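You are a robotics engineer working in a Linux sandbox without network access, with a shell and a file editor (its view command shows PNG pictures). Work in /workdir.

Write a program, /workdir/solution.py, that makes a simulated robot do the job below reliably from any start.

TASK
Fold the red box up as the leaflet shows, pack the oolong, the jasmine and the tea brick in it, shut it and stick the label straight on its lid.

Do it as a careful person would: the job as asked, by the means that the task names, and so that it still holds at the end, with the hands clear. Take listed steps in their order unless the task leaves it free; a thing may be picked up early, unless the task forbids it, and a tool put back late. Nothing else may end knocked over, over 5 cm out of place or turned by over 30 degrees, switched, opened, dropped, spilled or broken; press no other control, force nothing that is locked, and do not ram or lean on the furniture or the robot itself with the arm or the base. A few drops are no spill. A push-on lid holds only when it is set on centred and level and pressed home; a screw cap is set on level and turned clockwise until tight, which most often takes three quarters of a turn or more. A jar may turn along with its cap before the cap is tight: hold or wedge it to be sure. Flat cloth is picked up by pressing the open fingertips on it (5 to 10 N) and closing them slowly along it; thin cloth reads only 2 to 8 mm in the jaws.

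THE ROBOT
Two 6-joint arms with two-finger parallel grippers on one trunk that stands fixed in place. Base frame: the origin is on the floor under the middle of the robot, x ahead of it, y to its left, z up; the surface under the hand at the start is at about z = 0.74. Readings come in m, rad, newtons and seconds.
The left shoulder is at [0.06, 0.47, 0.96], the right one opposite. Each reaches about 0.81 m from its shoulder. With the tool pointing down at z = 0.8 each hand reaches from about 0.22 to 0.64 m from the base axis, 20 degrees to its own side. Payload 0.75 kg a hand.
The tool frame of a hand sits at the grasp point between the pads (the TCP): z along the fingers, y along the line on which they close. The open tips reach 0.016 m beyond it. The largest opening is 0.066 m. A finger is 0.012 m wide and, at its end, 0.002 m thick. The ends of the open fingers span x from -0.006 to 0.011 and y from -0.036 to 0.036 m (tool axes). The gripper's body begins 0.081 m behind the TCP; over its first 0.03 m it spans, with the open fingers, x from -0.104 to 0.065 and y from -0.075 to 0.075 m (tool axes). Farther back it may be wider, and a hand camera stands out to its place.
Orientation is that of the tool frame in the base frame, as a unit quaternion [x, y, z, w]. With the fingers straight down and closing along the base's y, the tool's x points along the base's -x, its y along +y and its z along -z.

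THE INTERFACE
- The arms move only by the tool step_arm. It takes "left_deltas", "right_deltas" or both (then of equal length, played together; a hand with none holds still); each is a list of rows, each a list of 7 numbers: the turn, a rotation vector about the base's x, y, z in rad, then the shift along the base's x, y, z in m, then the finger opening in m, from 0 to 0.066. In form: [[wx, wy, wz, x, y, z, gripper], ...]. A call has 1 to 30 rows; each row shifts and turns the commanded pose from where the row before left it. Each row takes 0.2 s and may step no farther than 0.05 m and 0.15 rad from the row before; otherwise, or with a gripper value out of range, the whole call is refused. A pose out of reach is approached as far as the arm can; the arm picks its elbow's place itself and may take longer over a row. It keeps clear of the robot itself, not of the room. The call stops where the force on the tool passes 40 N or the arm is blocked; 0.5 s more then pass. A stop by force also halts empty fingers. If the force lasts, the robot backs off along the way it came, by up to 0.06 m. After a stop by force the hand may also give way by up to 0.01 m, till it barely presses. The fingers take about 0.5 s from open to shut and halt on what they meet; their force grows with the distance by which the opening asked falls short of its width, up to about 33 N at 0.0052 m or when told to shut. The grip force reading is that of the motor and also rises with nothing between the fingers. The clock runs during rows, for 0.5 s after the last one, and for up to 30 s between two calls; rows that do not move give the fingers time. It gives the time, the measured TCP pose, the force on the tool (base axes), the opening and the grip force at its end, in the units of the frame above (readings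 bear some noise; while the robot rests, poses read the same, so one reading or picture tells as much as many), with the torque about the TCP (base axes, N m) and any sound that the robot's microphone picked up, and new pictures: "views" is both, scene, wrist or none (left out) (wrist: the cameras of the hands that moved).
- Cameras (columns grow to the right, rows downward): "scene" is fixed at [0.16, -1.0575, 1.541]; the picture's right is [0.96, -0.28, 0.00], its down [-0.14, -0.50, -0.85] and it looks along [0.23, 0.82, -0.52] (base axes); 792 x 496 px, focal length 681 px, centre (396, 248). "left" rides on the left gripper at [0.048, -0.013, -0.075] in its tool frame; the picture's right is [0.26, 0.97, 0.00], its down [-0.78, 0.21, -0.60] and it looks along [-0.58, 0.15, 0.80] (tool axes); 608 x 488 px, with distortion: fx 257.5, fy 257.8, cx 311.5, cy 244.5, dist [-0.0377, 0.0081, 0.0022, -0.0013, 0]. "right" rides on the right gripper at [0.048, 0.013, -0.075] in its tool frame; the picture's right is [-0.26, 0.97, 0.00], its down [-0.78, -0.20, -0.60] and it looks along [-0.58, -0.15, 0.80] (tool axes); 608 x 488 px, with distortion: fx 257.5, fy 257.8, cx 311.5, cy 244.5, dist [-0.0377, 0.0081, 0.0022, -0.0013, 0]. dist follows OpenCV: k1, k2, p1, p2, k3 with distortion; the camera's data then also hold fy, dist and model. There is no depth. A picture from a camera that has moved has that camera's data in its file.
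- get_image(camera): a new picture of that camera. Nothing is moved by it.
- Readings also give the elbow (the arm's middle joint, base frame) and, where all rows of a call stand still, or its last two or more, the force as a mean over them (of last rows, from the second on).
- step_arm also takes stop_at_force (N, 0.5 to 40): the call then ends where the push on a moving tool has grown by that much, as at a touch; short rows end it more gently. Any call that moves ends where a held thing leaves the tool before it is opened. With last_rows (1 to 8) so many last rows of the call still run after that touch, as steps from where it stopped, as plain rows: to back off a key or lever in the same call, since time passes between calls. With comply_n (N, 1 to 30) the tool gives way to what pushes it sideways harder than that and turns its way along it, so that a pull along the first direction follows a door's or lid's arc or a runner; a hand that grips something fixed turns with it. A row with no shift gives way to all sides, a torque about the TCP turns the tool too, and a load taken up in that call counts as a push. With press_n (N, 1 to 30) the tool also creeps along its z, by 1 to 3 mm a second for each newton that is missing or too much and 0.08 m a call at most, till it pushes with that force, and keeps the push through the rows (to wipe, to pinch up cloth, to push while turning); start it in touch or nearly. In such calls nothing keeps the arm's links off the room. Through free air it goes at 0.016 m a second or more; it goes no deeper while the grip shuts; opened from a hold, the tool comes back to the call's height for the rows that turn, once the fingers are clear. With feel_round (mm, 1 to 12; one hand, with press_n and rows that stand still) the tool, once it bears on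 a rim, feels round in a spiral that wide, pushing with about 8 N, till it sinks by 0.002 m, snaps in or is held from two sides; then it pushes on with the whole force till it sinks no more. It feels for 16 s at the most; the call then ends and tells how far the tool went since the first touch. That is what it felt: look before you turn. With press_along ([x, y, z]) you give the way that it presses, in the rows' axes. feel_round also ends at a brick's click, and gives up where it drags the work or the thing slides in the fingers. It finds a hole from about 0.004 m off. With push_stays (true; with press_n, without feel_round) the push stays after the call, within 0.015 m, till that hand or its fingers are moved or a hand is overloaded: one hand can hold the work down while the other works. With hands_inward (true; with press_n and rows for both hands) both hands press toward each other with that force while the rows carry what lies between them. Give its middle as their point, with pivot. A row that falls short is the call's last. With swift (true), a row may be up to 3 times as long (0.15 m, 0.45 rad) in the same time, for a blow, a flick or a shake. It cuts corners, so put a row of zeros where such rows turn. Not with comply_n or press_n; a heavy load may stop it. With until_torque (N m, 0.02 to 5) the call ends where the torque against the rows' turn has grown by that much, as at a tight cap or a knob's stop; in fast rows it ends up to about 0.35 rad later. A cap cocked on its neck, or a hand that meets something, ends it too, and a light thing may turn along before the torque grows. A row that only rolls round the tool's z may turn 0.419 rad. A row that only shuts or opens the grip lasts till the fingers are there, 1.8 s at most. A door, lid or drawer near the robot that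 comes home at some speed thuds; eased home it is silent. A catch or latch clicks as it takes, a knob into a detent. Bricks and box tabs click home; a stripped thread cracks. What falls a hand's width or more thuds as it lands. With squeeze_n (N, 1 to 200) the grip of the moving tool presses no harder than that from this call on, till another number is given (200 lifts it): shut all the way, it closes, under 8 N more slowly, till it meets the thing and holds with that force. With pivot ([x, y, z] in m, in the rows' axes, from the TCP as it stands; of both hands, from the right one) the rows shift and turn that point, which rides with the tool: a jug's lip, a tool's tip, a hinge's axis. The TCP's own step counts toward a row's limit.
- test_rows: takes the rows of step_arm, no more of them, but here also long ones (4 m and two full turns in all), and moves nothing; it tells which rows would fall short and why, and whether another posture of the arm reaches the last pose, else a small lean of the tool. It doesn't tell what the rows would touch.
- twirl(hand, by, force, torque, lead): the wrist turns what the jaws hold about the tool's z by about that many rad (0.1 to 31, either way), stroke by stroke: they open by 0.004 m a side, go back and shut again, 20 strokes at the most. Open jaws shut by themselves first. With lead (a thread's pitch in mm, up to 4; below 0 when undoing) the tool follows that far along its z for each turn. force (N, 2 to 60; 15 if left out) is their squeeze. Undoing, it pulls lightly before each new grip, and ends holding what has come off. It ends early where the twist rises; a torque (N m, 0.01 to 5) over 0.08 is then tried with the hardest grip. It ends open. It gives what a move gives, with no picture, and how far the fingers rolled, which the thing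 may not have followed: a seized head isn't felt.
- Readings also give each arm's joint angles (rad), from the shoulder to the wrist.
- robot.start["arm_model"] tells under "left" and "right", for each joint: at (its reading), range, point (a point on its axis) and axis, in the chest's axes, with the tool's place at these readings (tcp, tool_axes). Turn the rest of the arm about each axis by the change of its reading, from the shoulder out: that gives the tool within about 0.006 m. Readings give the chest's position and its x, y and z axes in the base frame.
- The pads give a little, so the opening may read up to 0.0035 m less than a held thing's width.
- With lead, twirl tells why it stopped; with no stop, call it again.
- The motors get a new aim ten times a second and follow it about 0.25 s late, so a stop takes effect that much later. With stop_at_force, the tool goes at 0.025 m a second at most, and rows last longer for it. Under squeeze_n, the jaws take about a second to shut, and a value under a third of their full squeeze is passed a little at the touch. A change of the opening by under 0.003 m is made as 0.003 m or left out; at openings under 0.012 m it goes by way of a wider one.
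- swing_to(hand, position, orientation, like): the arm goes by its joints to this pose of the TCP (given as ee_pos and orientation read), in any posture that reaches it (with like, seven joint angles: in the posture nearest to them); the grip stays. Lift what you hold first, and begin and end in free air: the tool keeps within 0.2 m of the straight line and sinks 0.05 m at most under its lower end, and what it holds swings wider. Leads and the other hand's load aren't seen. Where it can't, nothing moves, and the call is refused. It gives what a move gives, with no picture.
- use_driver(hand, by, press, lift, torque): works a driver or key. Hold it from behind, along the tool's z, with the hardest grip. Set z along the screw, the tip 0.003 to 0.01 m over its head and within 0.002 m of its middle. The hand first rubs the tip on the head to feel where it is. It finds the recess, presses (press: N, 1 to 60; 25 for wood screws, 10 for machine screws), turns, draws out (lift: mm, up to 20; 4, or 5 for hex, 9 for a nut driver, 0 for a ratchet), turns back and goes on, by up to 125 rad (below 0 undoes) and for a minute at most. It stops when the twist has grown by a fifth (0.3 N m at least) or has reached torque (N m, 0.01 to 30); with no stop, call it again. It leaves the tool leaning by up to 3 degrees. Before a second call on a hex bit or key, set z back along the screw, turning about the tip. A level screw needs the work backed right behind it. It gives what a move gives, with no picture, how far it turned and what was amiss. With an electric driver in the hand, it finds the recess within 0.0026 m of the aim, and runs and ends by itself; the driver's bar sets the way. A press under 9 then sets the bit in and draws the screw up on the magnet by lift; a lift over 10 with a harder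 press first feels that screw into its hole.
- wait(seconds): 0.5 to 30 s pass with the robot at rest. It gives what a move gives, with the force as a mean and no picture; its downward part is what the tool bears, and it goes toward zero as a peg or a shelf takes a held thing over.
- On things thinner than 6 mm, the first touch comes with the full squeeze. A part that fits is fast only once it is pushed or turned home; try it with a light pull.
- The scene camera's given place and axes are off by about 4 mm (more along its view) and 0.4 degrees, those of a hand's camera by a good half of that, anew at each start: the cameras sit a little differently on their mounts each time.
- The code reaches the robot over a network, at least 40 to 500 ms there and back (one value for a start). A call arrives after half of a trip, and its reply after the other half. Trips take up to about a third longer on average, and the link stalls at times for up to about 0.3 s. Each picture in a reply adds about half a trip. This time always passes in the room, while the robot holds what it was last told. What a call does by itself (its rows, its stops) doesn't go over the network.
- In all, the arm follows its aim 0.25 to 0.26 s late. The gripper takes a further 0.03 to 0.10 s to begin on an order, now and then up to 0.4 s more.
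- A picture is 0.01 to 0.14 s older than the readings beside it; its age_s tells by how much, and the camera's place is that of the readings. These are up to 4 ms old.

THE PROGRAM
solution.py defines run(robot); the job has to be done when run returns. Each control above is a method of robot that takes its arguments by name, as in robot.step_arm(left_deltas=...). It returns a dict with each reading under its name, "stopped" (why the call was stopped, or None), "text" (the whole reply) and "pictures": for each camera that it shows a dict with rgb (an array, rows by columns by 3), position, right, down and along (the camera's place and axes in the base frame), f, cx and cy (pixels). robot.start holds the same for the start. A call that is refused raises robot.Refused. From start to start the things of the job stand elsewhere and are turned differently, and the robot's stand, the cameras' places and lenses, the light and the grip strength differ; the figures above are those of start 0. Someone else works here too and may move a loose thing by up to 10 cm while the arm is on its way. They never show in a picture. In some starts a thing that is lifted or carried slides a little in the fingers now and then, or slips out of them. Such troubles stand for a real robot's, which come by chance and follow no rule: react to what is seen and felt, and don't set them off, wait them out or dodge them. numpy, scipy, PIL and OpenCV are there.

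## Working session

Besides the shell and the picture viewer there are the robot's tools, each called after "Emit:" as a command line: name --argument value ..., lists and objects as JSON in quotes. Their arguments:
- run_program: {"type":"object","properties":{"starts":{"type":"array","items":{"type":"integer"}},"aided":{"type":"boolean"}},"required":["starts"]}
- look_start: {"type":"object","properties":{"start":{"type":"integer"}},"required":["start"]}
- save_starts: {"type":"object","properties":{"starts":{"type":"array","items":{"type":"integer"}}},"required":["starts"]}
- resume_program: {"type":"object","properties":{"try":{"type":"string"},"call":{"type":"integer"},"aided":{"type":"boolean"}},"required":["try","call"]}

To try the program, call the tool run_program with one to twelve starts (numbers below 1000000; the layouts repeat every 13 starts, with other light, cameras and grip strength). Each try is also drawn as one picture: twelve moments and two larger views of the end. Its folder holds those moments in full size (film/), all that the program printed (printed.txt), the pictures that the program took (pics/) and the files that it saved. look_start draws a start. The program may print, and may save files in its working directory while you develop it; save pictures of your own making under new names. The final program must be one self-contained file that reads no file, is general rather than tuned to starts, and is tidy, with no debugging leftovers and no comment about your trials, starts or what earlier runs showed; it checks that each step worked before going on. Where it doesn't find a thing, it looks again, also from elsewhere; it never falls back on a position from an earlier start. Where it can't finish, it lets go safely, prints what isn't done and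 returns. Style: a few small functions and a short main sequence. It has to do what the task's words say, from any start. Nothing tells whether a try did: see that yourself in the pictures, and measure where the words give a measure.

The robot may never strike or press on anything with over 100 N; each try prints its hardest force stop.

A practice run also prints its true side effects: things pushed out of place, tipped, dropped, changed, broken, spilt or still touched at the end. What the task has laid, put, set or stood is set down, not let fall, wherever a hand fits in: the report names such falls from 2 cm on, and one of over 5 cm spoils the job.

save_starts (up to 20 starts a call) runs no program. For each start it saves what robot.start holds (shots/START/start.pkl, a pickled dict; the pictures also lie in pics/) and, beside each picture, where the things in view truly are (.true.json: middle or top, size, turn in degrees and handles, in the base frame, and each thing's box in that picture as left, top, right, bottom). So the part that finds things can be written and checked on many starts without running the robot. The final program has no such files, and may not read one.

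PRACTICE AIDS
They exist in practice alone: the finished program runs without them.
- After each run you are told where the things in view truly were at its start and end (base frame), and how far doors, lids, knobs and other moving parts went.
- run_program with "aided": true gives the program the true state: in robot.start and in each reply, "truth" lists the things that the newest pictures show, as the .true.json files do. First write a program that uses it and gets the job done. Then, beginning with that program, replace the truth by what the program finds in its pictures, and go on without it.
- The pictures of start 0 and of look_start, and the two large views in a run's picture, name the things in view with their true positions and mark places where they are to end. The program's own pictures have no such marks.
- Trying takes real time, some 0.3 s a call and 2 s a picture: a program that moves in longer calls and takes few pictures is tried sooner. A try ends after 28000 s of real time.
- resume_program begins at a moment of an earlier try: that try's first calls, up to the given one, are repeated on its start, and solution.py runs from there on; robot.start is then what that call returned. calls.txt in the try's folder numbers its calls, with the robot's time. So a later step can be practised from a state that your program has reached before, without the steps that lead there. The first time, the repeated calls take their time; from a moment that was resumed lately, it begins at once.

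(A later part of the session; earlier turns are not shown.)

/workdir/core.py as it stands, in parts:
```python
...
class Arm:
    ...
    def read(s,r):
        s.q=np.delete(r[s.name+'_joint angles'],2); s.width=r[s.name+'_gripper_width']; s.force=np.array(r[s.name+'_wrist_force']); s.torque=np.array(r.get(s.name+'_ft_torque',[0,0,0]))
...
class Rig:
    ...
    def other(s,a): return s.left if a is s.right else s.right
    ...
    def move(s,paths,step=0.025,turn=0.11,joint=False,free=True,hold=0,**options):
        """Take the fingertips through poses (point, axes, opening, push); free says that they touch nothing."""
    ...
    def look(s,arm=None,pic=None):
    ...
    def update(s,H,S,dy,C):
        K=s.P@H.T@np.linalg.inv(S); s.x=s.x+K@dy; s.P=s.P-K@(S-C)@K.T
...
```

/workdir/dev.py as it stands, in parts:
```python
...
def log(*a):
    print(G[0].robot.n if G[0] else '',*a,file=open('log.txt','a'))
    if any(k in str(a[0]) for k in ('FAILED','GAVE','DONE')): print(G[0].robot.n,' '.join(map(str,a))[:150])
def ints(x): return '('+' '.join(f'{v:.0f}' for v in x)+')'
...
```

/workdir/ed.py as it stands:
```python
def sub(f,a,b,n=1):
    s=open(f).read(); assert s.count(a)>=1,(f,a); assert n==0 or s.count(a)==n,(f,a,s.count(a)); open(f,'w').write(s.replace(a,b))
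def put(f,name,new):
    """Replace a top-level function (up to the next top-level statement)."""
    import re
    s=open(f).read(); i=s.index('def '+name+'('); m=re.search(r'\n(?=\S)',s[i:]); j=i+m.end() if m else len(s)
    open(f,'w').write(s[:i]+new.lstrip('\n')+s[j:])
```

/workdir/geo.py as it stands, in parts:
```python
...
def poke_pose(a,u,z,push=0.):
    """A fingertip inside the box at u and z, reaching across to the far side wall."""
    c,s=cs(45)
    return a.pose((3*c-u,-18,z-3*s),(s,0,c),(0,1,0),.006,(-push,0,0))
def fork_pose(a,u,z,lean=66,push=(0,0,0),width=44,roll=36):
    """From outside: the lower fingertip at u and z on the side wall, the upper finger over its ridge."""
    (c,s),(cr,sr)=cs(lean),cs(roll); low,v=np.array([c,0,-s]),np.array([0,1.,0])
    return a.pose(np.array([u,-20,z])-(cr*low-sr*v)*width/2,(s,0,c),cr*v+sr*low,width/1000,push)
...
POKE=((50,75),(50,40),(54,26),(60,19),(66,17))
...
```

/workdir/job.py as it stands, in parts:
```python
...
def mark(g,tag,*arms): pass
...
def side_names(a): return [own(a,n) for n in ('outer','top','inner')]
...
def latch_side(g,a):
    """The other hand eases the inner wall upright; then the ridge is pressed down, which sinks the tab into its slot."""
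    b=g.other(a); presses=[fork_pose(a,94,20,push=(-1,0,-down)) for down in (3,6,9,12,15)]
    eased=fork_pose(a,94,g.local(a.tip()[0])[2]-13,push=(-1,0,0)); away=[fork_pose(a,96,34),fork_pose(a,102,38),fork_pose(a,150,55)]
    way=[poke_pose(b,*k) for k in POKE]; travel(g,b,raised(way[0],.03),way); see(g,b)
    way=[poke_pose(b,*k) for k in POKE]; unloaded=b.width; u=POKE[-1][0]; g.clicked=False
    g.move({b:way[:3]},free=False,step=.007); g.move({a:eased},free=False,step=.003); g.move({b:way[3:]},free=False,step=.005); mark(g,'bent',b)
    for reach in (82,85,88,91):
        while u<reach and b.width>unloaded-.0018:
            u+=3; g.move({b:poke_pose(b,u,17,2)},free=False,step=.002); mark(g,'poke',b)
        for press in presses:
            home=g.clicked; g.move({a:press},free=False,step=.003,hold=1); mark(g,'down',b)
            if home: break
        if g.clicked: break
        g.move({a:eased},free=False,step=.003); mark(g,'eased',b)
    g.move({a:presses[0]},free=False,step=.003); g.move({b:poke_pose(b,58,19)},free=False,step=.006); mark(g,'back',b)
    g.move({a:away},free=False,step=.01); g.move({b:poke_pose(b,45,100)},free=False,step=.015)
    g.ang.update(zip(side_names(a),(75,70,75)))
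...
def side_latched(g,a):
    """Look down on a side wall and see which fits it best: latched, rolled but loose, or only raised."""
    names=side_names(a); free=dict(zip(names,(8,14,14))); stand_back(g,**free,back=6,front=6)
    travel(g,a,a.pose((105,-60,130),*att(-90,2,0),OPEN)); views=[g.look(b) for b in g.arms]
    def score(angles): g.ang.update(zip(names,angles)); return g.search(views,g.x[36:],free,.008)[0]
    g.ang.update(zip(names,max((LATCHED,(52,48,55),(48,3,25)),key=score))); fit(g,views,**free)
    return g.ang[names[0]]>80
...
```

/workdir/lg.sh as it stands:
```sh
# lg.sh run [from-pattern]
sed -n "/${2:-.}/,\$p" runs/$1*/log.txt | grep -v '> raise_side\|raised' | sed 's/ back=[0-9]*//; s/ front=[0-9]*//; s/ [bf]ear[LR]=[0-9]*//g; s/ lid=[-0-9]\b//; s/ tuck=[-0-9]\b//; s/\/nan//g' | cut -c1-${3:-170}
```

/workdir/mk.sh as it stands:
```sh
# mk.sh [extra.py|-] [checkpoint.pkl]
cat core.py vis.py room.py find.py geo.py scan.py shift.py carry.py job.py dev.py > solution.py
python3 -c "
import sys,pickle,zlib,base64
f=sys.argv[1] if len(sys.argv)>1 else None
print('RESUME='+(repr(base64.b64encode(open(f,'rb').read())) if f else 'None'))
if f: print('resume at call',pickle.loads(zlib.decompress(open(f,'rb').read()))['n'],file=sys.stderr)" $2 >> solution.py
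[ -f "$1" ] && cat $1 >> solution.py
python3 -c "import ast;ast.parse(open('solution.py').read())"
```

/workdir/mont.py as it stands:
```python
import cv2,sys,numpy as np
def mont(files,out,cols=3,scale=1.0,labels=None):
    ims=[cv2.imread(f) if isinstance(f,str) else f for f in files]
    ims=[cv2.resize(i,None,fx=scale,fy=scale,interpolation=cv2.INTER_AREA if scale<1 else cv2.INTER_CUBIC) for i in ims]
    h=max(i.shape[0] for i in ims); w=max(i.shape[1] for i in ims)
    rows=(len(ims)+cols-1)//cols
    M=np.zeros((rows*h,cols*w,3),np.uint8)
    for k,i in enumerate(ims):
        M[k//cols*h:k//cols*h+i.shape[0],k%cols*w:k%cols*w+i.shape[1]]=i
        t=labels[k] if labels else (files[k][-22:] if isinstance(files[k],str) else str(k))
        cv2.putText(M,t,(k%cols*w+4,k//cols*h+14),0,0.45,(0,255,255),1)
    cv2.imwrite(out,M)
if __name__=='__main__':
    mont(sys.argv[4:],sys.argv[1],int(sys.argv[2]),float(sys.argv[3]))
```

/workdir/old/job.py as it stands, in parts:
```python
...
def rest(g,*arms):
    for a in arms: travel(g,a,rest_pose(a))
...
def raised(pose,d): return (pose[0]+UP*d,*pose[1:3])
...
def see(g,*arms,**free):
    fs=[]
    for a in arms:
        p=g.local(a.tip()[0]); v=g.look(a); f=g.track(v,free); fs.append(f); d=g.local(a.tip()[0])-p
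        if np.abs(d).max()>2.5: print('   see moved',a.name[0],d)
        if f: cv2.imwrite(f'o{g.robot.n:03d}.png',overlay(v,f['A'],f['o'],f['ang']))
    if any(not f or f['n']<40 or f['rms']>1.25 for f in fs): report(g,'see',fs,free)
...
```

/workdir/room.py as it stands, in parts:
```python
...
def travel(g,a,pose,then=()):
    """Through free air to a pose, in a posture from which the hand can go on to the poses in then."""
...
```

```bash
cd /workdir && python3 - <<'E'
exec(open('ed.py').read())
sub('job.py',"views=[g.look(b) for b in g.arms]\n    def score","views=[g.look(b) for b in g.arms]; rest(g,a)\n    def score")
sub('job.py',"poke_pose(b,u,17,2)","poke_pose(b,u,17+(u-66)/5,2)")
E
cat > e.py <<'E'
LAST=6
_search=Rig.search
def _s(s,views,box,free,reach):
    r=_search(s,views,box,free,reach)
    if sys._getframe(1).f_code.co_name=='score': log('   hyp',ints([s.ang[k] for k in free]),round(r[0],3),ints(r[2].values()))
    return r
Rig.search=_s
_latch=latch_side; N=[0]
def latch_side(g,a):
    N[0]+=1
    if N[0] in (1,3):
        b=g.other(a); way=[poke_pose(b,*k) for k in POKE]; travel(g,b,raised(way[0],.03),way); see(g,b)
        g.move({b:[poke_pose(b,*k) for k in (*POKE,(80,19))]},free=False,step=.007)
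        if N[0]==3: g.move({b:poke_pose(b,58,19)},free=False,step=.006); g.move({a:fork_pose(a,94,20,push=(-1,0,-10))},free=False,hold=3); mark(g,'jam',b)
        g.move({b:poke_pose(b,58,19)},free=False,step=.006)
        g.move({a:[fork_pose(a,96,34),fork_pose(a,102,38),fork_pose(a,150,55)]},free=False,step=.01); g.move({b:poke_pose(b,45,100)},free=False,step=.015)
        g.ang.update(zip(side_names(a),(75,70,75)))
    else: _latch(g,a)
E
sh mk.sh e.py runs/085_start27/ck_5.pkl
```

```text
resume at call 329
```

Emit:
resume_program --try "runs/085_start27" --call 329 --aided true

```text
start 27: the program ran to its end; ended at 950 s after 220 calls; force stops 0; side effects: none; picture: runs/088_start27/film.png
truly, at the start (base frame, m): red box middle [0.383, 0.007, 0.741], turned -121.0 degrees; oolong middle [0.57, 0.262, 0.758], turned 23.0 degrees; red box inside top [0.386, 0.005, 0.743], turned -121.0 degrees; jasmine middle [0.295, 0.227, 0.758], turned -103.0 degrees; tea brick middle [0.479, 0.314, 0.751], turned -87.0 degrees; label middle [0.41, -0.326, 0.815], turned -105.0 degrees; red box right back ear middle [0.389, -0.128, 0.741], turned to 0.0 degrees (shut 90.0, open 0.0); red box right lid wing middle [0.462, -0.158, 0.741], turned to 0.0 degrees (shut 90.0, open 0.0); red box right outer wall middle [0.321, -0.095, 0.741], turned to -0.0 degrees (shut 90.0, open 0.0); red box right wall top middle [0.306, -0.12, 0.741], turned to -0.0 degrees (shut 90.0, open 0.0); red box back wall middle [0.449, -0.033, 0.741], turned to -0.0 degrees (shut 90.0, open 0.0); red box right inner wall middle [0.291, -0.144, 0.741], turned to 0.0 degrees (shut 90.0, open 0.0); red box lid middle [0.513, -0.072, 0.741], turned to -0.0 degrees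 (shut 90.0, open 0.0); red box right front ear middle [0.26, -0.05, 0.741], turned to -0.0 degrees (shut 90.0, open 0.0); red box tuck flap middle [0.574, -0.109, 0.741], turned to -0.0 degrees (shut 90.0, open 0.0); red box front wall middle [0.317, 0.047, 0.741], turned to 0.0 degrees (shut 90.0, open 0.0)
truly, at the end (base frame, m): red box middle [0.361, 0.048, 0.741], turned -90.0 degrees; oolong middle [0.57, 0.262, 0.758], turned 23.0 degrees; red box inside top [0.365, 0.048, 0.743], turned -90.0 degrees; jasmine middle [0.316, 0.478, 0.758], turned -108.0 degrees; tea brick middle [0.544, 0.408, 0.751], turned -89.0 degrees; label middle [0.41, -0.326, 0.815], turned -105.0 degrees; red box left lid wing middle [0.412, 0.148, 0.843], turned to 0.1 degrees (shut 90.0, open 0.0); red box right lid wing middle [0.411, -0.052, 0.843], turned to 0.2 degrees (shut 90.0, open 0.0); red box right wall top middle [0.36, -0.042, 0.792], turned to 91.3 degrees (shut 90.0, open 0.0); red box left wall top middle [0.361, 0.139, 0.793], turned to 89.6 degrees (shut 90.0, open 0.0); red box right front ear middle [0.331, -0.042, 0.766], turned to 89.4 degrees (shut 90.0, open 0.0); red box right outer wall middle [0.36, -0.045, 0.767], turned to 89.4 degrees (shut 90.0, open 0.0); red box right inner wall middle [0.36, -0.038, 0.768], turned to 87.9 degrees (shut 90.0, open 0.0); red box tuck flap middle [0.412, 0.048, 0.914], turned to 0.0 degrees (shut 90.0, open 0.0); red box left outer wall middle [0.361, 0.142, 0.767], turned to 89.4 degrees (shut 90.0, open 0.0); red box left inner wall middle [0.361, 0.135, 0.768], turned to 89.6 degrees (shut 90.0, open 0.0)
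truly, parts that move: red box right back ear turns from 90 (shut) to 0 (open) degrees: 0 at the start, -12.1 to 144.6 on the way, 89.4 at the end; red box right lid wing turns from 90 (shut) to 0 (open) degrees: 0 at the start, 0 to 0.3 on the way, 0.2 at the end; red box right outer wall turns from 90 (shut) to 0 (open) degrees: -0 at the start, -0.3 to 90.5 on the way, 89.4 at the end; red box right wall top turns from 90 (shut) to 0 (open) degrees: -0 at the start, -0 to 95 on the way, 91.3 at the end; red box back wall turns from 90 (shut) to 0 (open) degrees: -0 at the start, -0 to 142.9 on the way, 89.9 at the end; red box right inner wall turns from 90 (shut) to 0 (open) degrees: 0 at the start, 0 to 107.8 on the way, 87.9 at the end; red box lid turns from 90 (shut) to 0 (open) degrees: -0 at the start, -0.7 to 2.2 on the way, 0.4 at the end; red box right front ear turns from 90 (shut) to 0 (open) degrees: -0 at the start, -9.7 to 152.5 on the way, 89.4 at the end
546 DONE
```

```bash
cd /workdir && sh lg.sh 088 | sed 's/ box([^)]*)//' | grep -v 'poke' | cut -c1-150
```

```text
329 STEP 5 rolling the side walls in
329  > centre_box
331   see 0.79 l/78 err(3 -5 0)
336   see 0.95 r innerR=23/23 err(3 -4 0)
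345  > fork_side right
351  * fork innerR=54 topR=47 err(4 -8 0) l(-70 51 87)e(-4 -2 -1)w1.7 r(84 -4 46)e(-3 3 6)w44.7
357   see 0.98 l err(-1 -1 -0)
367   fit 0.87 outerR=74/52 topR=70/51 innerR=75/36 err(7 -6 0) !fearL=82/94
371    hyp (90 93 86) 0.861 (70 93 84)
371    hyp (52 48 55) 0.898 (49 41 55)
371    hyp (48 3 25) 0.878 (54 31 53)
371   fit 0.90 outerR=52/52 topR=43/51 innerR=50/36 err(6 -5 -0)
371  > centre_box
373   see 0.83 l err(4 -10 -0)
379  > fork_side right
388  * fork innerR=42 outerR=78 topR=74 err(8 -12 1) l(-70 47 87)e(-2 -4 -1)w1.7 r(85 -7 42)e(-1 1 3)w44.4
390  > latch_side right
394   see 0.96 l err(-1 -9 0)
398  * bent innerR=72 topR=86 err(-5 -3 2) l(62 -15 15)e(-2 3 0)w5.5 r(88 1 48)e(-1 -1 3)w43.8
411 SOUND heard: click
412  * down innerR=94 topR=86 err(-3 -0 1) l(82 -18 15)e(0 -0 -4)w4.1 r(89 4 39)e(-0 1 3)w45.8
414  * down err(-3 -0 1) l(82 -18 14)e(-0 -0 -5)w4.3 r(89 4 39)e(-0 1 2)w46.1
417  * back err(0 -4 1) l(58 -16 18)e(2 2 1)w5.5 r(88 3 41)e(-2 0 5)w43.8
425   fit 0.88 outerR=87/89 topR=70/92 innerR=75/88 err(5 -5 0) !fearL=82/94
429    hyp (90 93 86) 0.896 (92 93 86)
429    hyp (52 48 55) 0.871 (73 50 55)
429    hyp (48 3 25) 0.851 (77 22 46)
429   fit 0.90 outerR=88/89 topR=93/92 innerR=86/88 err(6 -4 1)
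429  > centre_box
447  > fork_side left
453  * fork innerL=99 topL=14 err(4 1 -1) l(-88 -4 43)e(-1 3 3)w45.2 r(73 56 87)e(7 1 -1)w2.0
457   see 0.96 r err(1 -1 -1)
461  * jam innerL=70 outerL=87 topL=78 err(1 -1 -2) l(-90 -4 34)e(-3 3 -2)w48.4 r(-56 -16 19)e(-1 2 2)w7.0
469   fit 0.85 outerL=50/52 topL=68/41 innerL=75/72 err(6 -4 0)
473    hyp (90 93 86) 0.843 (72 91 86)
473    hyp (52 48 55) 0.875 (48 48 57)
473    hyp (48 3 25) 0.849 (48 42 53)
473   fit 0.88 outerL=47/52 topL=52/41 innerL=56/72 err(6 -3 -0)
473  > centre_box
485  * rim  l(-55 -51 37)e(0 0 -1)w2.3
491   fit 0.85 err(13 -8 -0) !innerL=56/71 !topL=52/41
493   see 0.76 r err(5 -4 -1)
499  > fork_side left
506  * fork innerL=72 topL=62 err(8 -0 -3) l(-87 -9 39)e(-0 -2 0)w44.9 r(70 52 86)e(2 1 -1)w2.0
508  > latch_side left
510   see 0.85 r err(5 3 -5)
514  * bent innerL=110 topL=58 err(6 7 -4) l(-82 -9 42)e(5 -2 -1)w42.9 r(-63 -17 16)e(1 1 1)w6.1
528  * down innerL=112 topL=68 err(3 -1 -4) l(-88 -5 38)e(-2 2 2)w44.9 r(-79 -16 16)e(3 2 -2)w4.9
529 SOUND heard: click
530  * down innerL=100 topL=80 err(3 -1 -4) l(-89 -4 37)e(-2 3 1)w45.5 r(-79 -16 14)e(3 2 -5)w5.2
532  * down err(4 -1 -4) l(-88 -5 36)e(-1 2 -0)w46.7 r(-79 -16 14)e(3 2 -5)w5.2
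535  * back err(9 10 -5) l(-82 -8 40)e(4 -1 3)w44.7 r(-55 -18 14)e(1 0 -3)w6.1
542   fit 0.85 outerL=86/89 topL=70/90 innerL=75 err(5 -3 0)
546    hyp (90 93 86) 0.876 (90 93 86)
546    hyp (52 48 55) 0.838 (84 48 55)
546    hyp (48 3 25) 0.819 (80 28 39)
546   fit 0.88 outerL=88/89 topL=93/90 innerL=86/90 err(5 -3 -0)
546  > centre_box
546 DONE
549 END innerL=90 innerR=88 outerL=89 outerR=89 topL=90 topR=91 wingL=0 wingR=0 err(5 -3 -0)
549 END oolon(-214 209 18 113 0) jasmi(-430 -45 18 -18 0) tea b(-360 183 11 1 0) label(374 49 75 -15 0)
```

```bash
cd /workdir && cat shift.py find.py; grep -n 'grasp\|look \|fetch\|seek\|GAVE\|FAILED\|STEP' runs/085_start32/log.txt | tail -32 | cut -c1-150
```

```text
# ---------------------------------------------------------------- sliding the box
PIVOT=np.array([0,.04])
OUTLINE=np.vstack(list(CORNERS.values()))-PIVOT
WORK_ZONE=np.vstack([grid((-.345,-.065),(.345,.065),.02),grid((-.28,-.135),(.28,.145),.02),grid((-.14,.14),(.14,.25),.02)])
SOLID=np.array([p for _,_,_,poly in PANELS.values() for p in grid((-200,-100),(200,250),6) if cv2.pointPolygonTest(np.float32(poly),tuple(p),True)>15])/1000-PIVOT
def centred(box): return np.r_[box[:2]+turned(PIVOT,box[2]),box[2]]
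def footprint(state): return state[:2]+turned(OUTLINE,state[2])
def room_map(g):
    """How far each place on the table is from what must not be pushed."""
    points=np.vstack([p[:,:2] for name,p in g.fixed.items() if name not in SIZE])
    return np.minimum(KDTree(points).query(PLAN)[0],PLAN[...,0]-.16).astype(np.float32)
def clearance(room,states): return sample(room,(np.array([footprint(s) for s in states])-PLAN[0,0])[...,::-1]/CELL).min(1)
def work_place(g,margin=.08):
    """Where both hands reach all of the box, with its front on the table and room for the lid and the hands."""
    room=room_map(g); feeder=g.fixed['feeder']
    def cost(box):
        x,y,_=box; beside=np.abs(feeder[np.abs(feeder[:,0]-x)<.08,1]-y).min(initial=1)
        return (abs(x-.368)+abs(y-.032-.5*(x-.368))+10*max(0,g.edge+margin-x)+2*max(0,.33-beside)
                +10*max(0,.015-clearance(room,[centred(box)])[0]))
    return min(grid((.345,.02,-1.645),(.42,.056,-1.645),.005),key=cost)
def between(a,b): return np.linspace(a,b,int(np.linalg.norm(b[:2]-a[:2])/.012+abs(b[2]-a[2])/.1)+2)
def slide_plan(g):
    """Places of the blank's middle, with its turn, by way of which it gets to the work place untouched."""
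    room=room_map(g); start,goal=centred(g.x[36:]),centred(g.goal); short=wrap(goal[2]-start[2])
    want=min(.02,*clearance(room,[start,goal]))-.002; plans=[]
    for turn in (short,short-2*np.pi*np.sign(short))[:1+(abs(short)>1.5)]:
        end=np.r_[goal[:2],start[2]+turn]; plans.append([start,end])
        for via in grid((max(.38,g.edge+.09),-.04),(.47,.1),.02):
            plans+=[[start,*(np.r_[via,start[2]+f*turn] for f in shares),end] for shares in ((0,),(.25,),(.5,),(.75,),(1,),(0,1),(.2,.8))]
    def cost(knots):
        legs=np.abs(np.diff(knots,axis=0)); states=np.vstack([between(*leg) for leg in zip(knots,knots[1:])])
        return legs[:,:2].sum()+.1*np.ceil(legs[:,2]+.01).sum()+30*max(0,want-clearance(room,states).min())
    return min(plans,key=cost)
def lean_for(a,track): return np.interp(max(np.linalg.norm(homeward(a,xy)) for xy in track),(.5,.6,.68),(12,22,40))
def hover(g,tracks,z,grip):
    for a,track in tracks.items():
        lean=lean_for(a,track)
        travel(g,a,finger_pose(a,track[0],z+.07,lean,grip),[finger_pose(a,xy,z,lean) for xy in track])
def pull(g,tracks,z,grip,push):
    """Press the fingertips on something of height z and take it along, each hand on its own track."""
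    def pose(a,xy,lift,force=(0,0,0)): return finger_pose(a,xy,z+lift,lean_for(a,tracks[a]),grip,force)
    g.move({a:pose(a,track[0],.011) for a,track in tracks.items()},step=.015)
    g.move({a:pose(a,track[0],.003,-UP*push) for a,track in tracks.items()},free=False,hold=1)
    g.move({a:[pose(a,q,.003,push*np.r_[.35*unit(q-p+1e-9),-1]) for p,q in zip(track,track[1:])] for a,track in tracks.items()},free=False,hold=1)
    ends={a:a.tip()[0] for a in tracks}
    g.move({a:[pose(a,p,lift) for lift in (.005,.06)] for a,p in ends.items()},free=False,step=.012)
def slide_tracks(g,start,end):
    """For each hand the way of a place on the blank that is well away from its slits and edges."""
    spots=turned(SOLID,(start[2]+end[2])/2); near=np.clip(.47-max(start[0],end[0]),-.035,0); tracks={}
    for a in g.arms:
        spot=SOLID[np.linalg.norm(spots-(near,.1*a.side),axis=1).argmin()]
        tracks[a]=[s[:2]+turned(spot,s[2]) for s in between(start,end)]
    return tracks
def slide_blank(g,start,end):
    """One stroke with a fingertip of each hand on either side of the blank's middle."""
    tracks=slide_tracks(g,start,end); hover(g,tracks,.002,0); locate(g)
    if np.linalg.norm(centred(g.x[36:])[:2]-start[:2])>.015: return
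    pull(g,tracks,.002,0,8)
    g.x[36:]=*(end[:2]-turned(PIVOT,end[2])),wrap(end[2])
def misplaced(g,shift,turn):
    off=g.x[36:]-g.goal
    return np.linalg.norm(off[:2])>shift or abs(wrap(off[2]))>np.radians(turn)
def make_way(g):
    """Put aside the tea that stands where the box slides or the hands work; returns the way for the box."""
    for _ in range(4):
        knots=slide_plan(g)
        swept=np.vstack([footprint(s) for leg in zip(knots,knots[1:]) for s in between(*leg)])
        if not clear_away(g,np.vstack([swept,g.goal[:2]+turned(WORK_ZONE,g.goal[2])])): return knots
        stand_back(g)
    raise Failed('the tea cannot be got out of the way')
def place_blank(g):
    for stroke in range(14):
        start,end=make_way(g)[:2]
        if not misplaced(g,.008+.0007*stroke,3+.2*stroke): return
        attempt(g,lambda:slide_blank(g,start,start+(end-start)/np.ceil(abs(end[2]-start[2])+.01))); stand_back(g)
    raise Failed('the blank does not slide to where the hands can fold it')
# ---------------------------------------------------------------- finding things
SIZE={'oolong':(.046,.046,.036),'jasmine':(.046,.046,.036),'tea brick':(.076,.032,.022),'label':(.074,.046,.075)}
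CELL=.005
def plan_grid(middle,half,cell):
    return np.stack(np.meshgrid(*[m+cell*np.arange(-round(h/cell),round(h/cell)+1) for m,h in zip(middle,half)],indexing='ij'),-1)
PLAN=plan_grid((.5,0),(.4,.7),CELL)
def plan_view(view,image,plan=PLAN,height=0.):
    """The image as it lies on a level over the table, seen from above, and where the view shows that level."""
    Q=(np.dstack([plan,np.full(plan.shape[:2],TABLE+height)])-view.p)@view.R; px=view.pix(Q)
    shown=(Q[...,2]>.04)&(px>2).all(2)&(px<[view.w-3,view.h-3]).all(2)&(sample(view.hidden,px)==0)
    return sample(image,px)*shown,shown.astype(np.float32)
def mosaic(views,shade,plan=PLAN,height=0.):
    """The mean of a shade over the views that show each place; steep views count most."""
    total,weight=0,1e-4
    for v in views:
        image,shown=plan_view(v,v.shades[shade],plan,height); rise=v.p[2]-TABLE-height
        steep=(rise**2/(rise**2+((plan-v.p[:2])**2).sum(2))).astype(np.float32)**2
        total,weight=total+image*steep,weight+shown*steep
    return total/weight,weight
def ramp(x,lo,hi): return np.clip((x-lo)/(hi-lo),0,1).astype(np.float32)
def shade(view):
    """How far each pixel is red, green, yellow, pale or wooden, judged against the wood in the same picture."""
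    light=np.log(view.im+6); r,g,b=np.moveaxis(light,2,0); lit=view.bright>42
    wooden=lit&(view.redness<.33)&(r>b+.1)&(r>g+.02)&(view.hidden==0)
    r,g,b=np.moveaxis(light-np.median(light[wooden] if wooden.any() else light[0],0),2,0)
    view.shades={'red':ramp(view.redness,.3,.5)*lit,'green':ramp(g-r,.2,.36)*ramp(g-b,-.3,-.15),'yellow':ramp(g-b,.2,.42)*ramp(g-r,.3,.2)*ramp(g-r,-.3,-.15),
                 'pale':ramp(b,.35,.62),'wood':ramp(np.abs(g-r),.12,.06)*ramp(np.abs(g-b),.2,.12)*ramp(np.abs(b),.7,.5)}
    view.shades['oolong']=np.maximum(view.shades['green'],.5*view.shades['pale'])
    view.shades['jasmine']=np.maximum(view.shades['yellow'],.5*view.shades['pale'])
def stamp(outlines,cell,n):
    """Outlines drawn into a square of cells around their origin."""
    m=np.zeros((2*n+1,2*n+1),np.uint8)
    for C in outlines: cv2.fillPoly(m,[np.round((C/cell+n)[:,::-1]*8).astype(np.int32)],255,shift=3)
    return m.astype(np.float32)/255
def slide(image,kernel): return cv2.filter2D(image,-1,kernel/kernel.sum(),borderType=cv2.BORDER_CONSTANT)
def turned(points,yaw): return np.asarray(points)@rz(yaw)[:2,:2].T
def oblong(u0,u1,half): return np.array([(u0,-half),(u1,-half),(u1,half),(u0,half)])
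def best_of(scores,plan):
    """The highest score with its place and turn, from a picture of scores for each turn."""
    yaw=max(scores,key=lambda k:scores[k].max())
    return scores[yaw].max(),np.r_[plan.reshape(-1,2)[scores[yaw].argmax()],yaw]
def spot_blank(views):
    red,weight=mosaic(views,'red'); votes=(2*red-1)*np.minimum(weight*5,1)
    return best_of({yaw:slide(votes,stamp([turned(C,yaw) for C in CORNERS.values()],CELL,55)) for yaw in np.radians(range(-180,180,5))},PLAN)
def spot(views,name,plan,allowed=1.,yaws=range(0,180,10)):
    """Where the top of a thing stands out most from what lies around it."""
    l,w,h=SIZE[name]; cell=plan[1,0,0]-plan[0,0,0]; n=int(.06/cell); rim=.008
    image,weight=mosaic(views,name if l==w else 'pale',plan,h); shown=np.minimum(weight*8,1)
    def contrast(top,inner,outer):
        inside=stamp([top],cell,n); ring=stamp([outer],cell,n)-stamp([inner],cell,n)
        return slide(image*shown,inside)-slide(image*shown,ring)/(slide(shown,ring)+.05)
    if l==w:
        disc=np.array([cs(a) for a in range(0,360,15)])*l/2; middle=plan.mean((0,1))
        smear=np.mean([(v.p[:2]-middle)*h/(v.p[2]-TABLE) for v in views],0) if len(views)<3 else np.zeros(2)
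        def outline(disc): return cv2.convexHull(np.vstack([disc,disc+smear]).astype(np.float32))[:,0]
        return best_of({0.:contrast(disc,outline(disc),outline(disc*(1+2*rim/l)))*allowed},plan)
    red=mosaic(views,'red',plan,h)[0]*shown; scores={}; end=l/2-.008*(name=='tea brick')
    for yaw in np.radians(yaws):
        top=turned(oblong(-end,end,w/2),yaw)
        scores[yaw]=contrast(top,top,turned(oblong(-end-rim,end+rim,w/2+rim),yaw))*allowed
        if end<l/2: scores[yaw]*=.75+.25*slide(red,stamp([turned(oblong(k*end,k*l/2,w/2),yaw) for k in (1,-1)],cell,n))
    return best_of(scores,plan)
def spot_closely(views,name,place,reach=.02):
    """The same on a fine grid around a place."""
    if reach>.02: place=spot(views,name,plan_grid(place[:2],(reach+.05,)*2,.003))[1]
    plan=plan_grid(place[:2],(.07,.07),.001)
    return spot(views,name,plan,np.abs(plan-place[:2]).max(2)<.02,np.degrees(place[2])+np.arange(-12,13,1.5))
def map_table(views):
    """The table's near edge, its free top and the foot of the leaflet."""
    wood,red,pale=(mosaic(views,name)[0] for name in ('wood','red','pale')); y=PLAN[0,:,1]
    edge=PLAN[np.argmax(np.median(np.maximum(wood,red)[:,np.abs(y)<.4],1)>.5),0,0]
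    sheet=cv2.morphologyEx(((pale>.55)&(PLAN[...,0]>edge+.2)&(np.abs(y)<.4)).astype(np.uint8),cv2.MORPH_OPEN,np.ones((1,9)))
    count,parts,stats,_=cv2.connectedComponentsWithStats(sheet); foot=np.zeros((0,2))
    if count>1:
        sheet=parts==1+stats[1:,cv2.CC_STAT_AREA].argmax(); columns=np.flatnonzero(sheet.any(0))
        foot=PLAN[sheet.argmax(0)[columns],columns]
    top=cv2.morphologyEx((np.maximum(wood,red)>.5).astype(np.uint8),cv2.MORPH_CLOSE,np.ones((17,17)))
    return edge,(top>0)&(PLAN[...,0]>edge)&(np.abs(y)<.62),foot
1:0 STEP 0 finding the things
3:27 STEP 1 placing the blank
4:27  grasp jasmine (440 470) 30 (320 315 20)
5:29   look jasmine 3 (415 274 0) (0 0 761 -95 0)
6:41   look jasmine 1 (441 471 360) (2 -1 758 -100 0)
7:41  grasp oolong (550 450) 28 (120 90 35)
8:44   look oolong 2 (625 211 0) (-1 -4 758 -151 0)
9:56   look oolong 3 (547 450 0) (0 -2 758 179 0)
26:120 STEP 2 creasing the flaps
36:187 STEP 3 raising the long walls
49:281 STEP 4 folding the ears in
63:380 STEP 5 rolling the side walls in
114:554 STEP 6 packing the tea
116:558  grasp oolong (379 -3) 20 (240 -184 20)
117:560   look oolong 2 (549 451 0) (2 -1 758 179 0)
118:570   look oolong 5 (381 -8 -180) (-3 -2 761 115 0)
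120:574  grasp jasmine (414 27) 2 (640 -182 28)
121:576   look jasmine 0 (441 471 360) (2 -1 758 -100 0)
122:588   look jasmine 9 (418 19 -180) (-3 -4 761 158 0)
124:592  grasp tea brick (410 75) -61 (104 -186 28)
125:592  grasp tea brick (530 310) -60 (284 270 35)
126:592  > fetch tea brick
127:597  > seek left tea brick
128:601   look tea brick None (594 251 104) (-131 122 751 -73 0)
129:613  grasp tea brick (530 310) -60 (286 300 35)
130:613  > fetch tea brick
131:613 FAILED in travel : the left hand cannot make the move from [725. 125. 832.] 
132:613 GAVE UP Failed('the left hand cannot make the move from [725. 125. 832.]') ['fetch:910', 'hover:792', 'travel:464', 'posture:109']
```

```bash
cd /workdir && sed -n '/STEP 6/,/STEP 7/p' runs/085_start31/log.txt | cut -c1-130; ls runs/085_start31/pics | tail -90 | grep png | tr '\n' ' '; grep -n . runs/085_start31/calls.txt | sed -n '640,645p' | cut -c1-120
```

```text
604 STEP 6 packing the tea
608   fit 0.92 lid=-0/nan box(368 30 -94) err(10 4 -1)
608  grasp oolong (359 -7) 21 (620 -185 20)
610   look oolong 2 (472 534 360) (1 7 758 -103 0)
622   look oolong 4 (359 -11 -180) (-1 2 761 171 0)
626   fit 0.87 lid=0/nan box(367 27 -94) err(9 4 0)
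626  grasp jasmine (395 27) 5 (620 -184 28)
628   look jasmine 2 (516 430 360) (1 7 758 -51 0)
637   look jasmine 6 (397 21 -180) (1 1 761 -135 0)
641   fit 0.81 lid=-1/nan box(369 27 -94) err(10 3 -0)
641  grasp tea brick (385 75) 17 (239 -184 28)
643   look tea brick 5 (356 472 61) (1 6 751 60 0)
653   look tea brick None (385 75 -184) (-1 8 754 -5 0)
653  > seek left tea brick
658   look tea brick 3 (387 73 -183) (1 6 754 -5 0)
662   fit 0.74 lid=-1/nan box(371 28 -95) err(10 3 -1)
662 STEP 7 folding the flaps of the lid
681_right.png 683_left.png 692_left.png 695_left.png 696_right.png 698_left.png 709_left.png 712_left.png 714_left.png 717_left.png 718_right.png 721_right.png 742_left.png 752_left.png 753_right.png 755_right.png 774_left.png 778_left.png 796_right.png 805_left.png 806_right.png 818_left.png 823_left.png 824_right.png 836_right.png 838_right.png 841_right.png 848_left.png 849_right.png 851_right.png 857_right.png 863_left.png 864_left.png 868_left.png 869_left.png 872_left.png 873_left.png 875_left.png 882_right.png 914_left.png 917_left.png 918_right.png 919_left.png 920_right.png 921_scene.png 640:640 1074.7 s get_image
641:641 1074.9 s get_image
642:642 1078.2 s step_arm
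643:643 1078.3 s get_image
644:644 1080.3 s step_arm
645:645 1081.1 s step_arm
```

```bash
cd /workdir && sed -n '/STEP 5/,/STEP 6/p' runs/085_start31/log.txt | tail -5 | cut -c1-170; python3 mont.py v/a.png 1 0.9 runs/085_start31/o0608.jpg
```

```text
589   fit 0.92 outerL=97/89 topL=25/93 innerL=85/nan back=93/nan front=89/nan box(357 19 -93) err(5 4 0)
589  > centre_box
598  * rim  l(-56 -52 37)e(-1 -0 -1)w2.3
604   fit 0.92 front=88/nan back=93/nan box(368 30 -94) err(9 4 -1)
604 STEP 6 packing the tea
```

View /workdir/v/a.png

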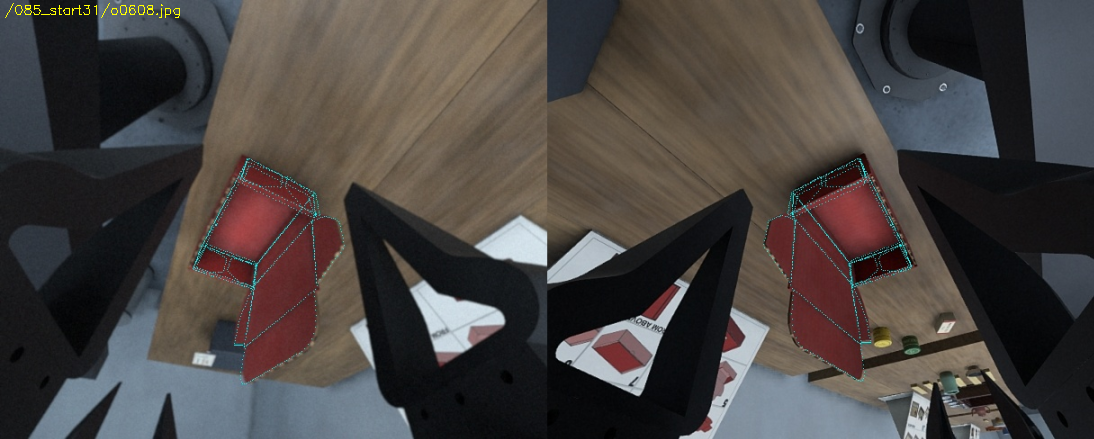

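```bash
cd /workdir && sed -n '/STEP 7/,$p' runs/085_start31/log.txt | sed 's/ back=[0-9]*\b//; s/ front=[0-9]*//; s/ [bf]ear[LR]=[0-9]*//g; s/\/nan//g; s/ inner.=[0-9]*//g; s/ top.=[0-9]*//g' | cut -c1-175
```

```text
662 STEP 7 folding the flaps of the lid
662  > push_flaps
665   fit 0.55/89 box(371 28 -95) err(1 5 -1)
665   see 0.52 r/89 box(371 28 -95) err(1 5 -1)
685  * wingL wingL=147 box(372 27 -96) err(-0 6 -0) l(-56 29 118)e(2 -0 2)w0.0 r(69 51 86)e(1 -1 -1)w1.8
687 FAILED in travel : it found no way there; nothing moved l(-160 20 139)e(1 0 0)w0.0 r(70 50 85)e(2 -1 -3)w1.8
687  > back_off left
689  > back_off right
696   fit 0.71 tuck=7/0 wingL=82/87 wingR=6/0 lid=1 box(372 27 -96) err(1 4 -1)
696  > push_flaps
698   fit 0.35/90 box(372 27 -96) err(5 0 -2)
698   see 0.33 r/90 box(372 27 -96) err(5 0 -2)
717  * tuck tuck=148 wingL=87 wingR=-2 box(380 28 -101) err(-3 -1 3) l(-27 40 135)e(-2 12 8)w0.0 r(69 50 86)e(1 -1 -2)w2.2
720   see 0.65 l tuck=82/88 box(379 28 -100) err(1 0 1)
738  * wingR tuck=76 wingL=87 wingR=150 box(380 27 -100) err(0 1 1) r(58 29 117)e(-1 0 2)w0.0
748   fit 0.62 tuck=73/76 wingL=83/87 wingR=83/89 lid=-0 box(380 27 -100) err(1 5 -0)
748 STEP 8 shutting the lid
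748  > crease_lid
755  * pinched  l(-65 48 124)e(-0 0 0)w10.5 r(65 47 122)e(1 -1 -2)w10.4
759  * 72 wingL=165 wingR=154 box(381 30 -101) err(-0 2 1) l(-67 -16 74)e(-2 2 4)w10.5 r(66 -16 73)e(2 2 2)w10.2
765   fit 0.75 lid=30 tuck=77/76 wingL=94/99 wingR=94/92 box(382 32 -103) err(1 3 0)
765  > tuck_in
777  * entry lid=59 tuck=132 box(379 32 -104) err(4 3 1) l(15 -23 83)e(3 3 4)w27.9 r(14 55 36)e(2 -2 -2)w0.0
779  * in lid=67 tuck=134 box(379 32 -103) err(4 3 0) l(16 -27 75)e(4 5 8)w27.9 r(14 54 35)e(2 -2 -3)w0.0
782  * pressed box(371 36 -104) err(12 -1 1) l(13 -49 39)e(1 0 2)w64.3 r(14 54 34)e(2 -2 -4)w0.0
789   fit 0.81 lid=84 box(371 36 -104) err(1 5 0)
789 STEP 9 sticking the label on
789  > take_label right
791   look label 2 (413 -360 276) (2 4 815 -83 0)
797  * label shut wingL=99 box(371 36 -104) err(1 5 0) r(383 123 79)e(-2 1 3)w0.0 (382 135 76 -83 12)
803  * label over box(371 36 -104) err(1 5 0) l(-10 10 129)e(0 0 -1)w65.4 r(21 -16 87)e(-1 -1 0)w0.0 (23 -2 79 -103 34)
804   label error [-3. -2.  0.] 74
808  * label over box(371 36 -104) err(-2 5 -0) l(-11 14 128)e(0 1 -2)w65.4 r(25 -13 88)e(0 -0 1)w0.0 (28 0 79 -104 35)
809   label error [ 3.  -2.5  0. ] 75
812  * label over box(371 36 -104) err(-3 5 -0) l(-11 15 129)e(-0 1 -1)w65.4 r(22 -9 87)e(0 1 -0)w0.0 (25 4 78 -103 35)
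813   label error [-0.5  0.6  1. ] 74
815  * label laid lid=79 tuck=98 box(371 37 -104) err(-3 4 -0) l(-11 15 128)e(-0 1 -1)w65.4 r(21 -9 68)e(-1 2 4)w0.0 (24 6 65 -103 9)
822  * label free wingL=99 box(370 37 -103) err(-2 4 -1) l(17 12 57)e(-1 0 3)w0.0 (23 5 52 -103 3)
853   label error [-1.   2.5  0. ] 52
857   fit 0.59 lid=89 box(373 30 -103) err(2 4 -0)
857 DONE
860 END lid=91 outerL=89 outerR=89 tuck=88 wingL=99 wingR=91 box(373 30 -103) err(2 4 -0)
860 END oolon(52 -2 21 -91 0) jasmi(10 26 21 -30 0) tea b(-40 10 14 91 0) label(20 2 52 0 3)
```

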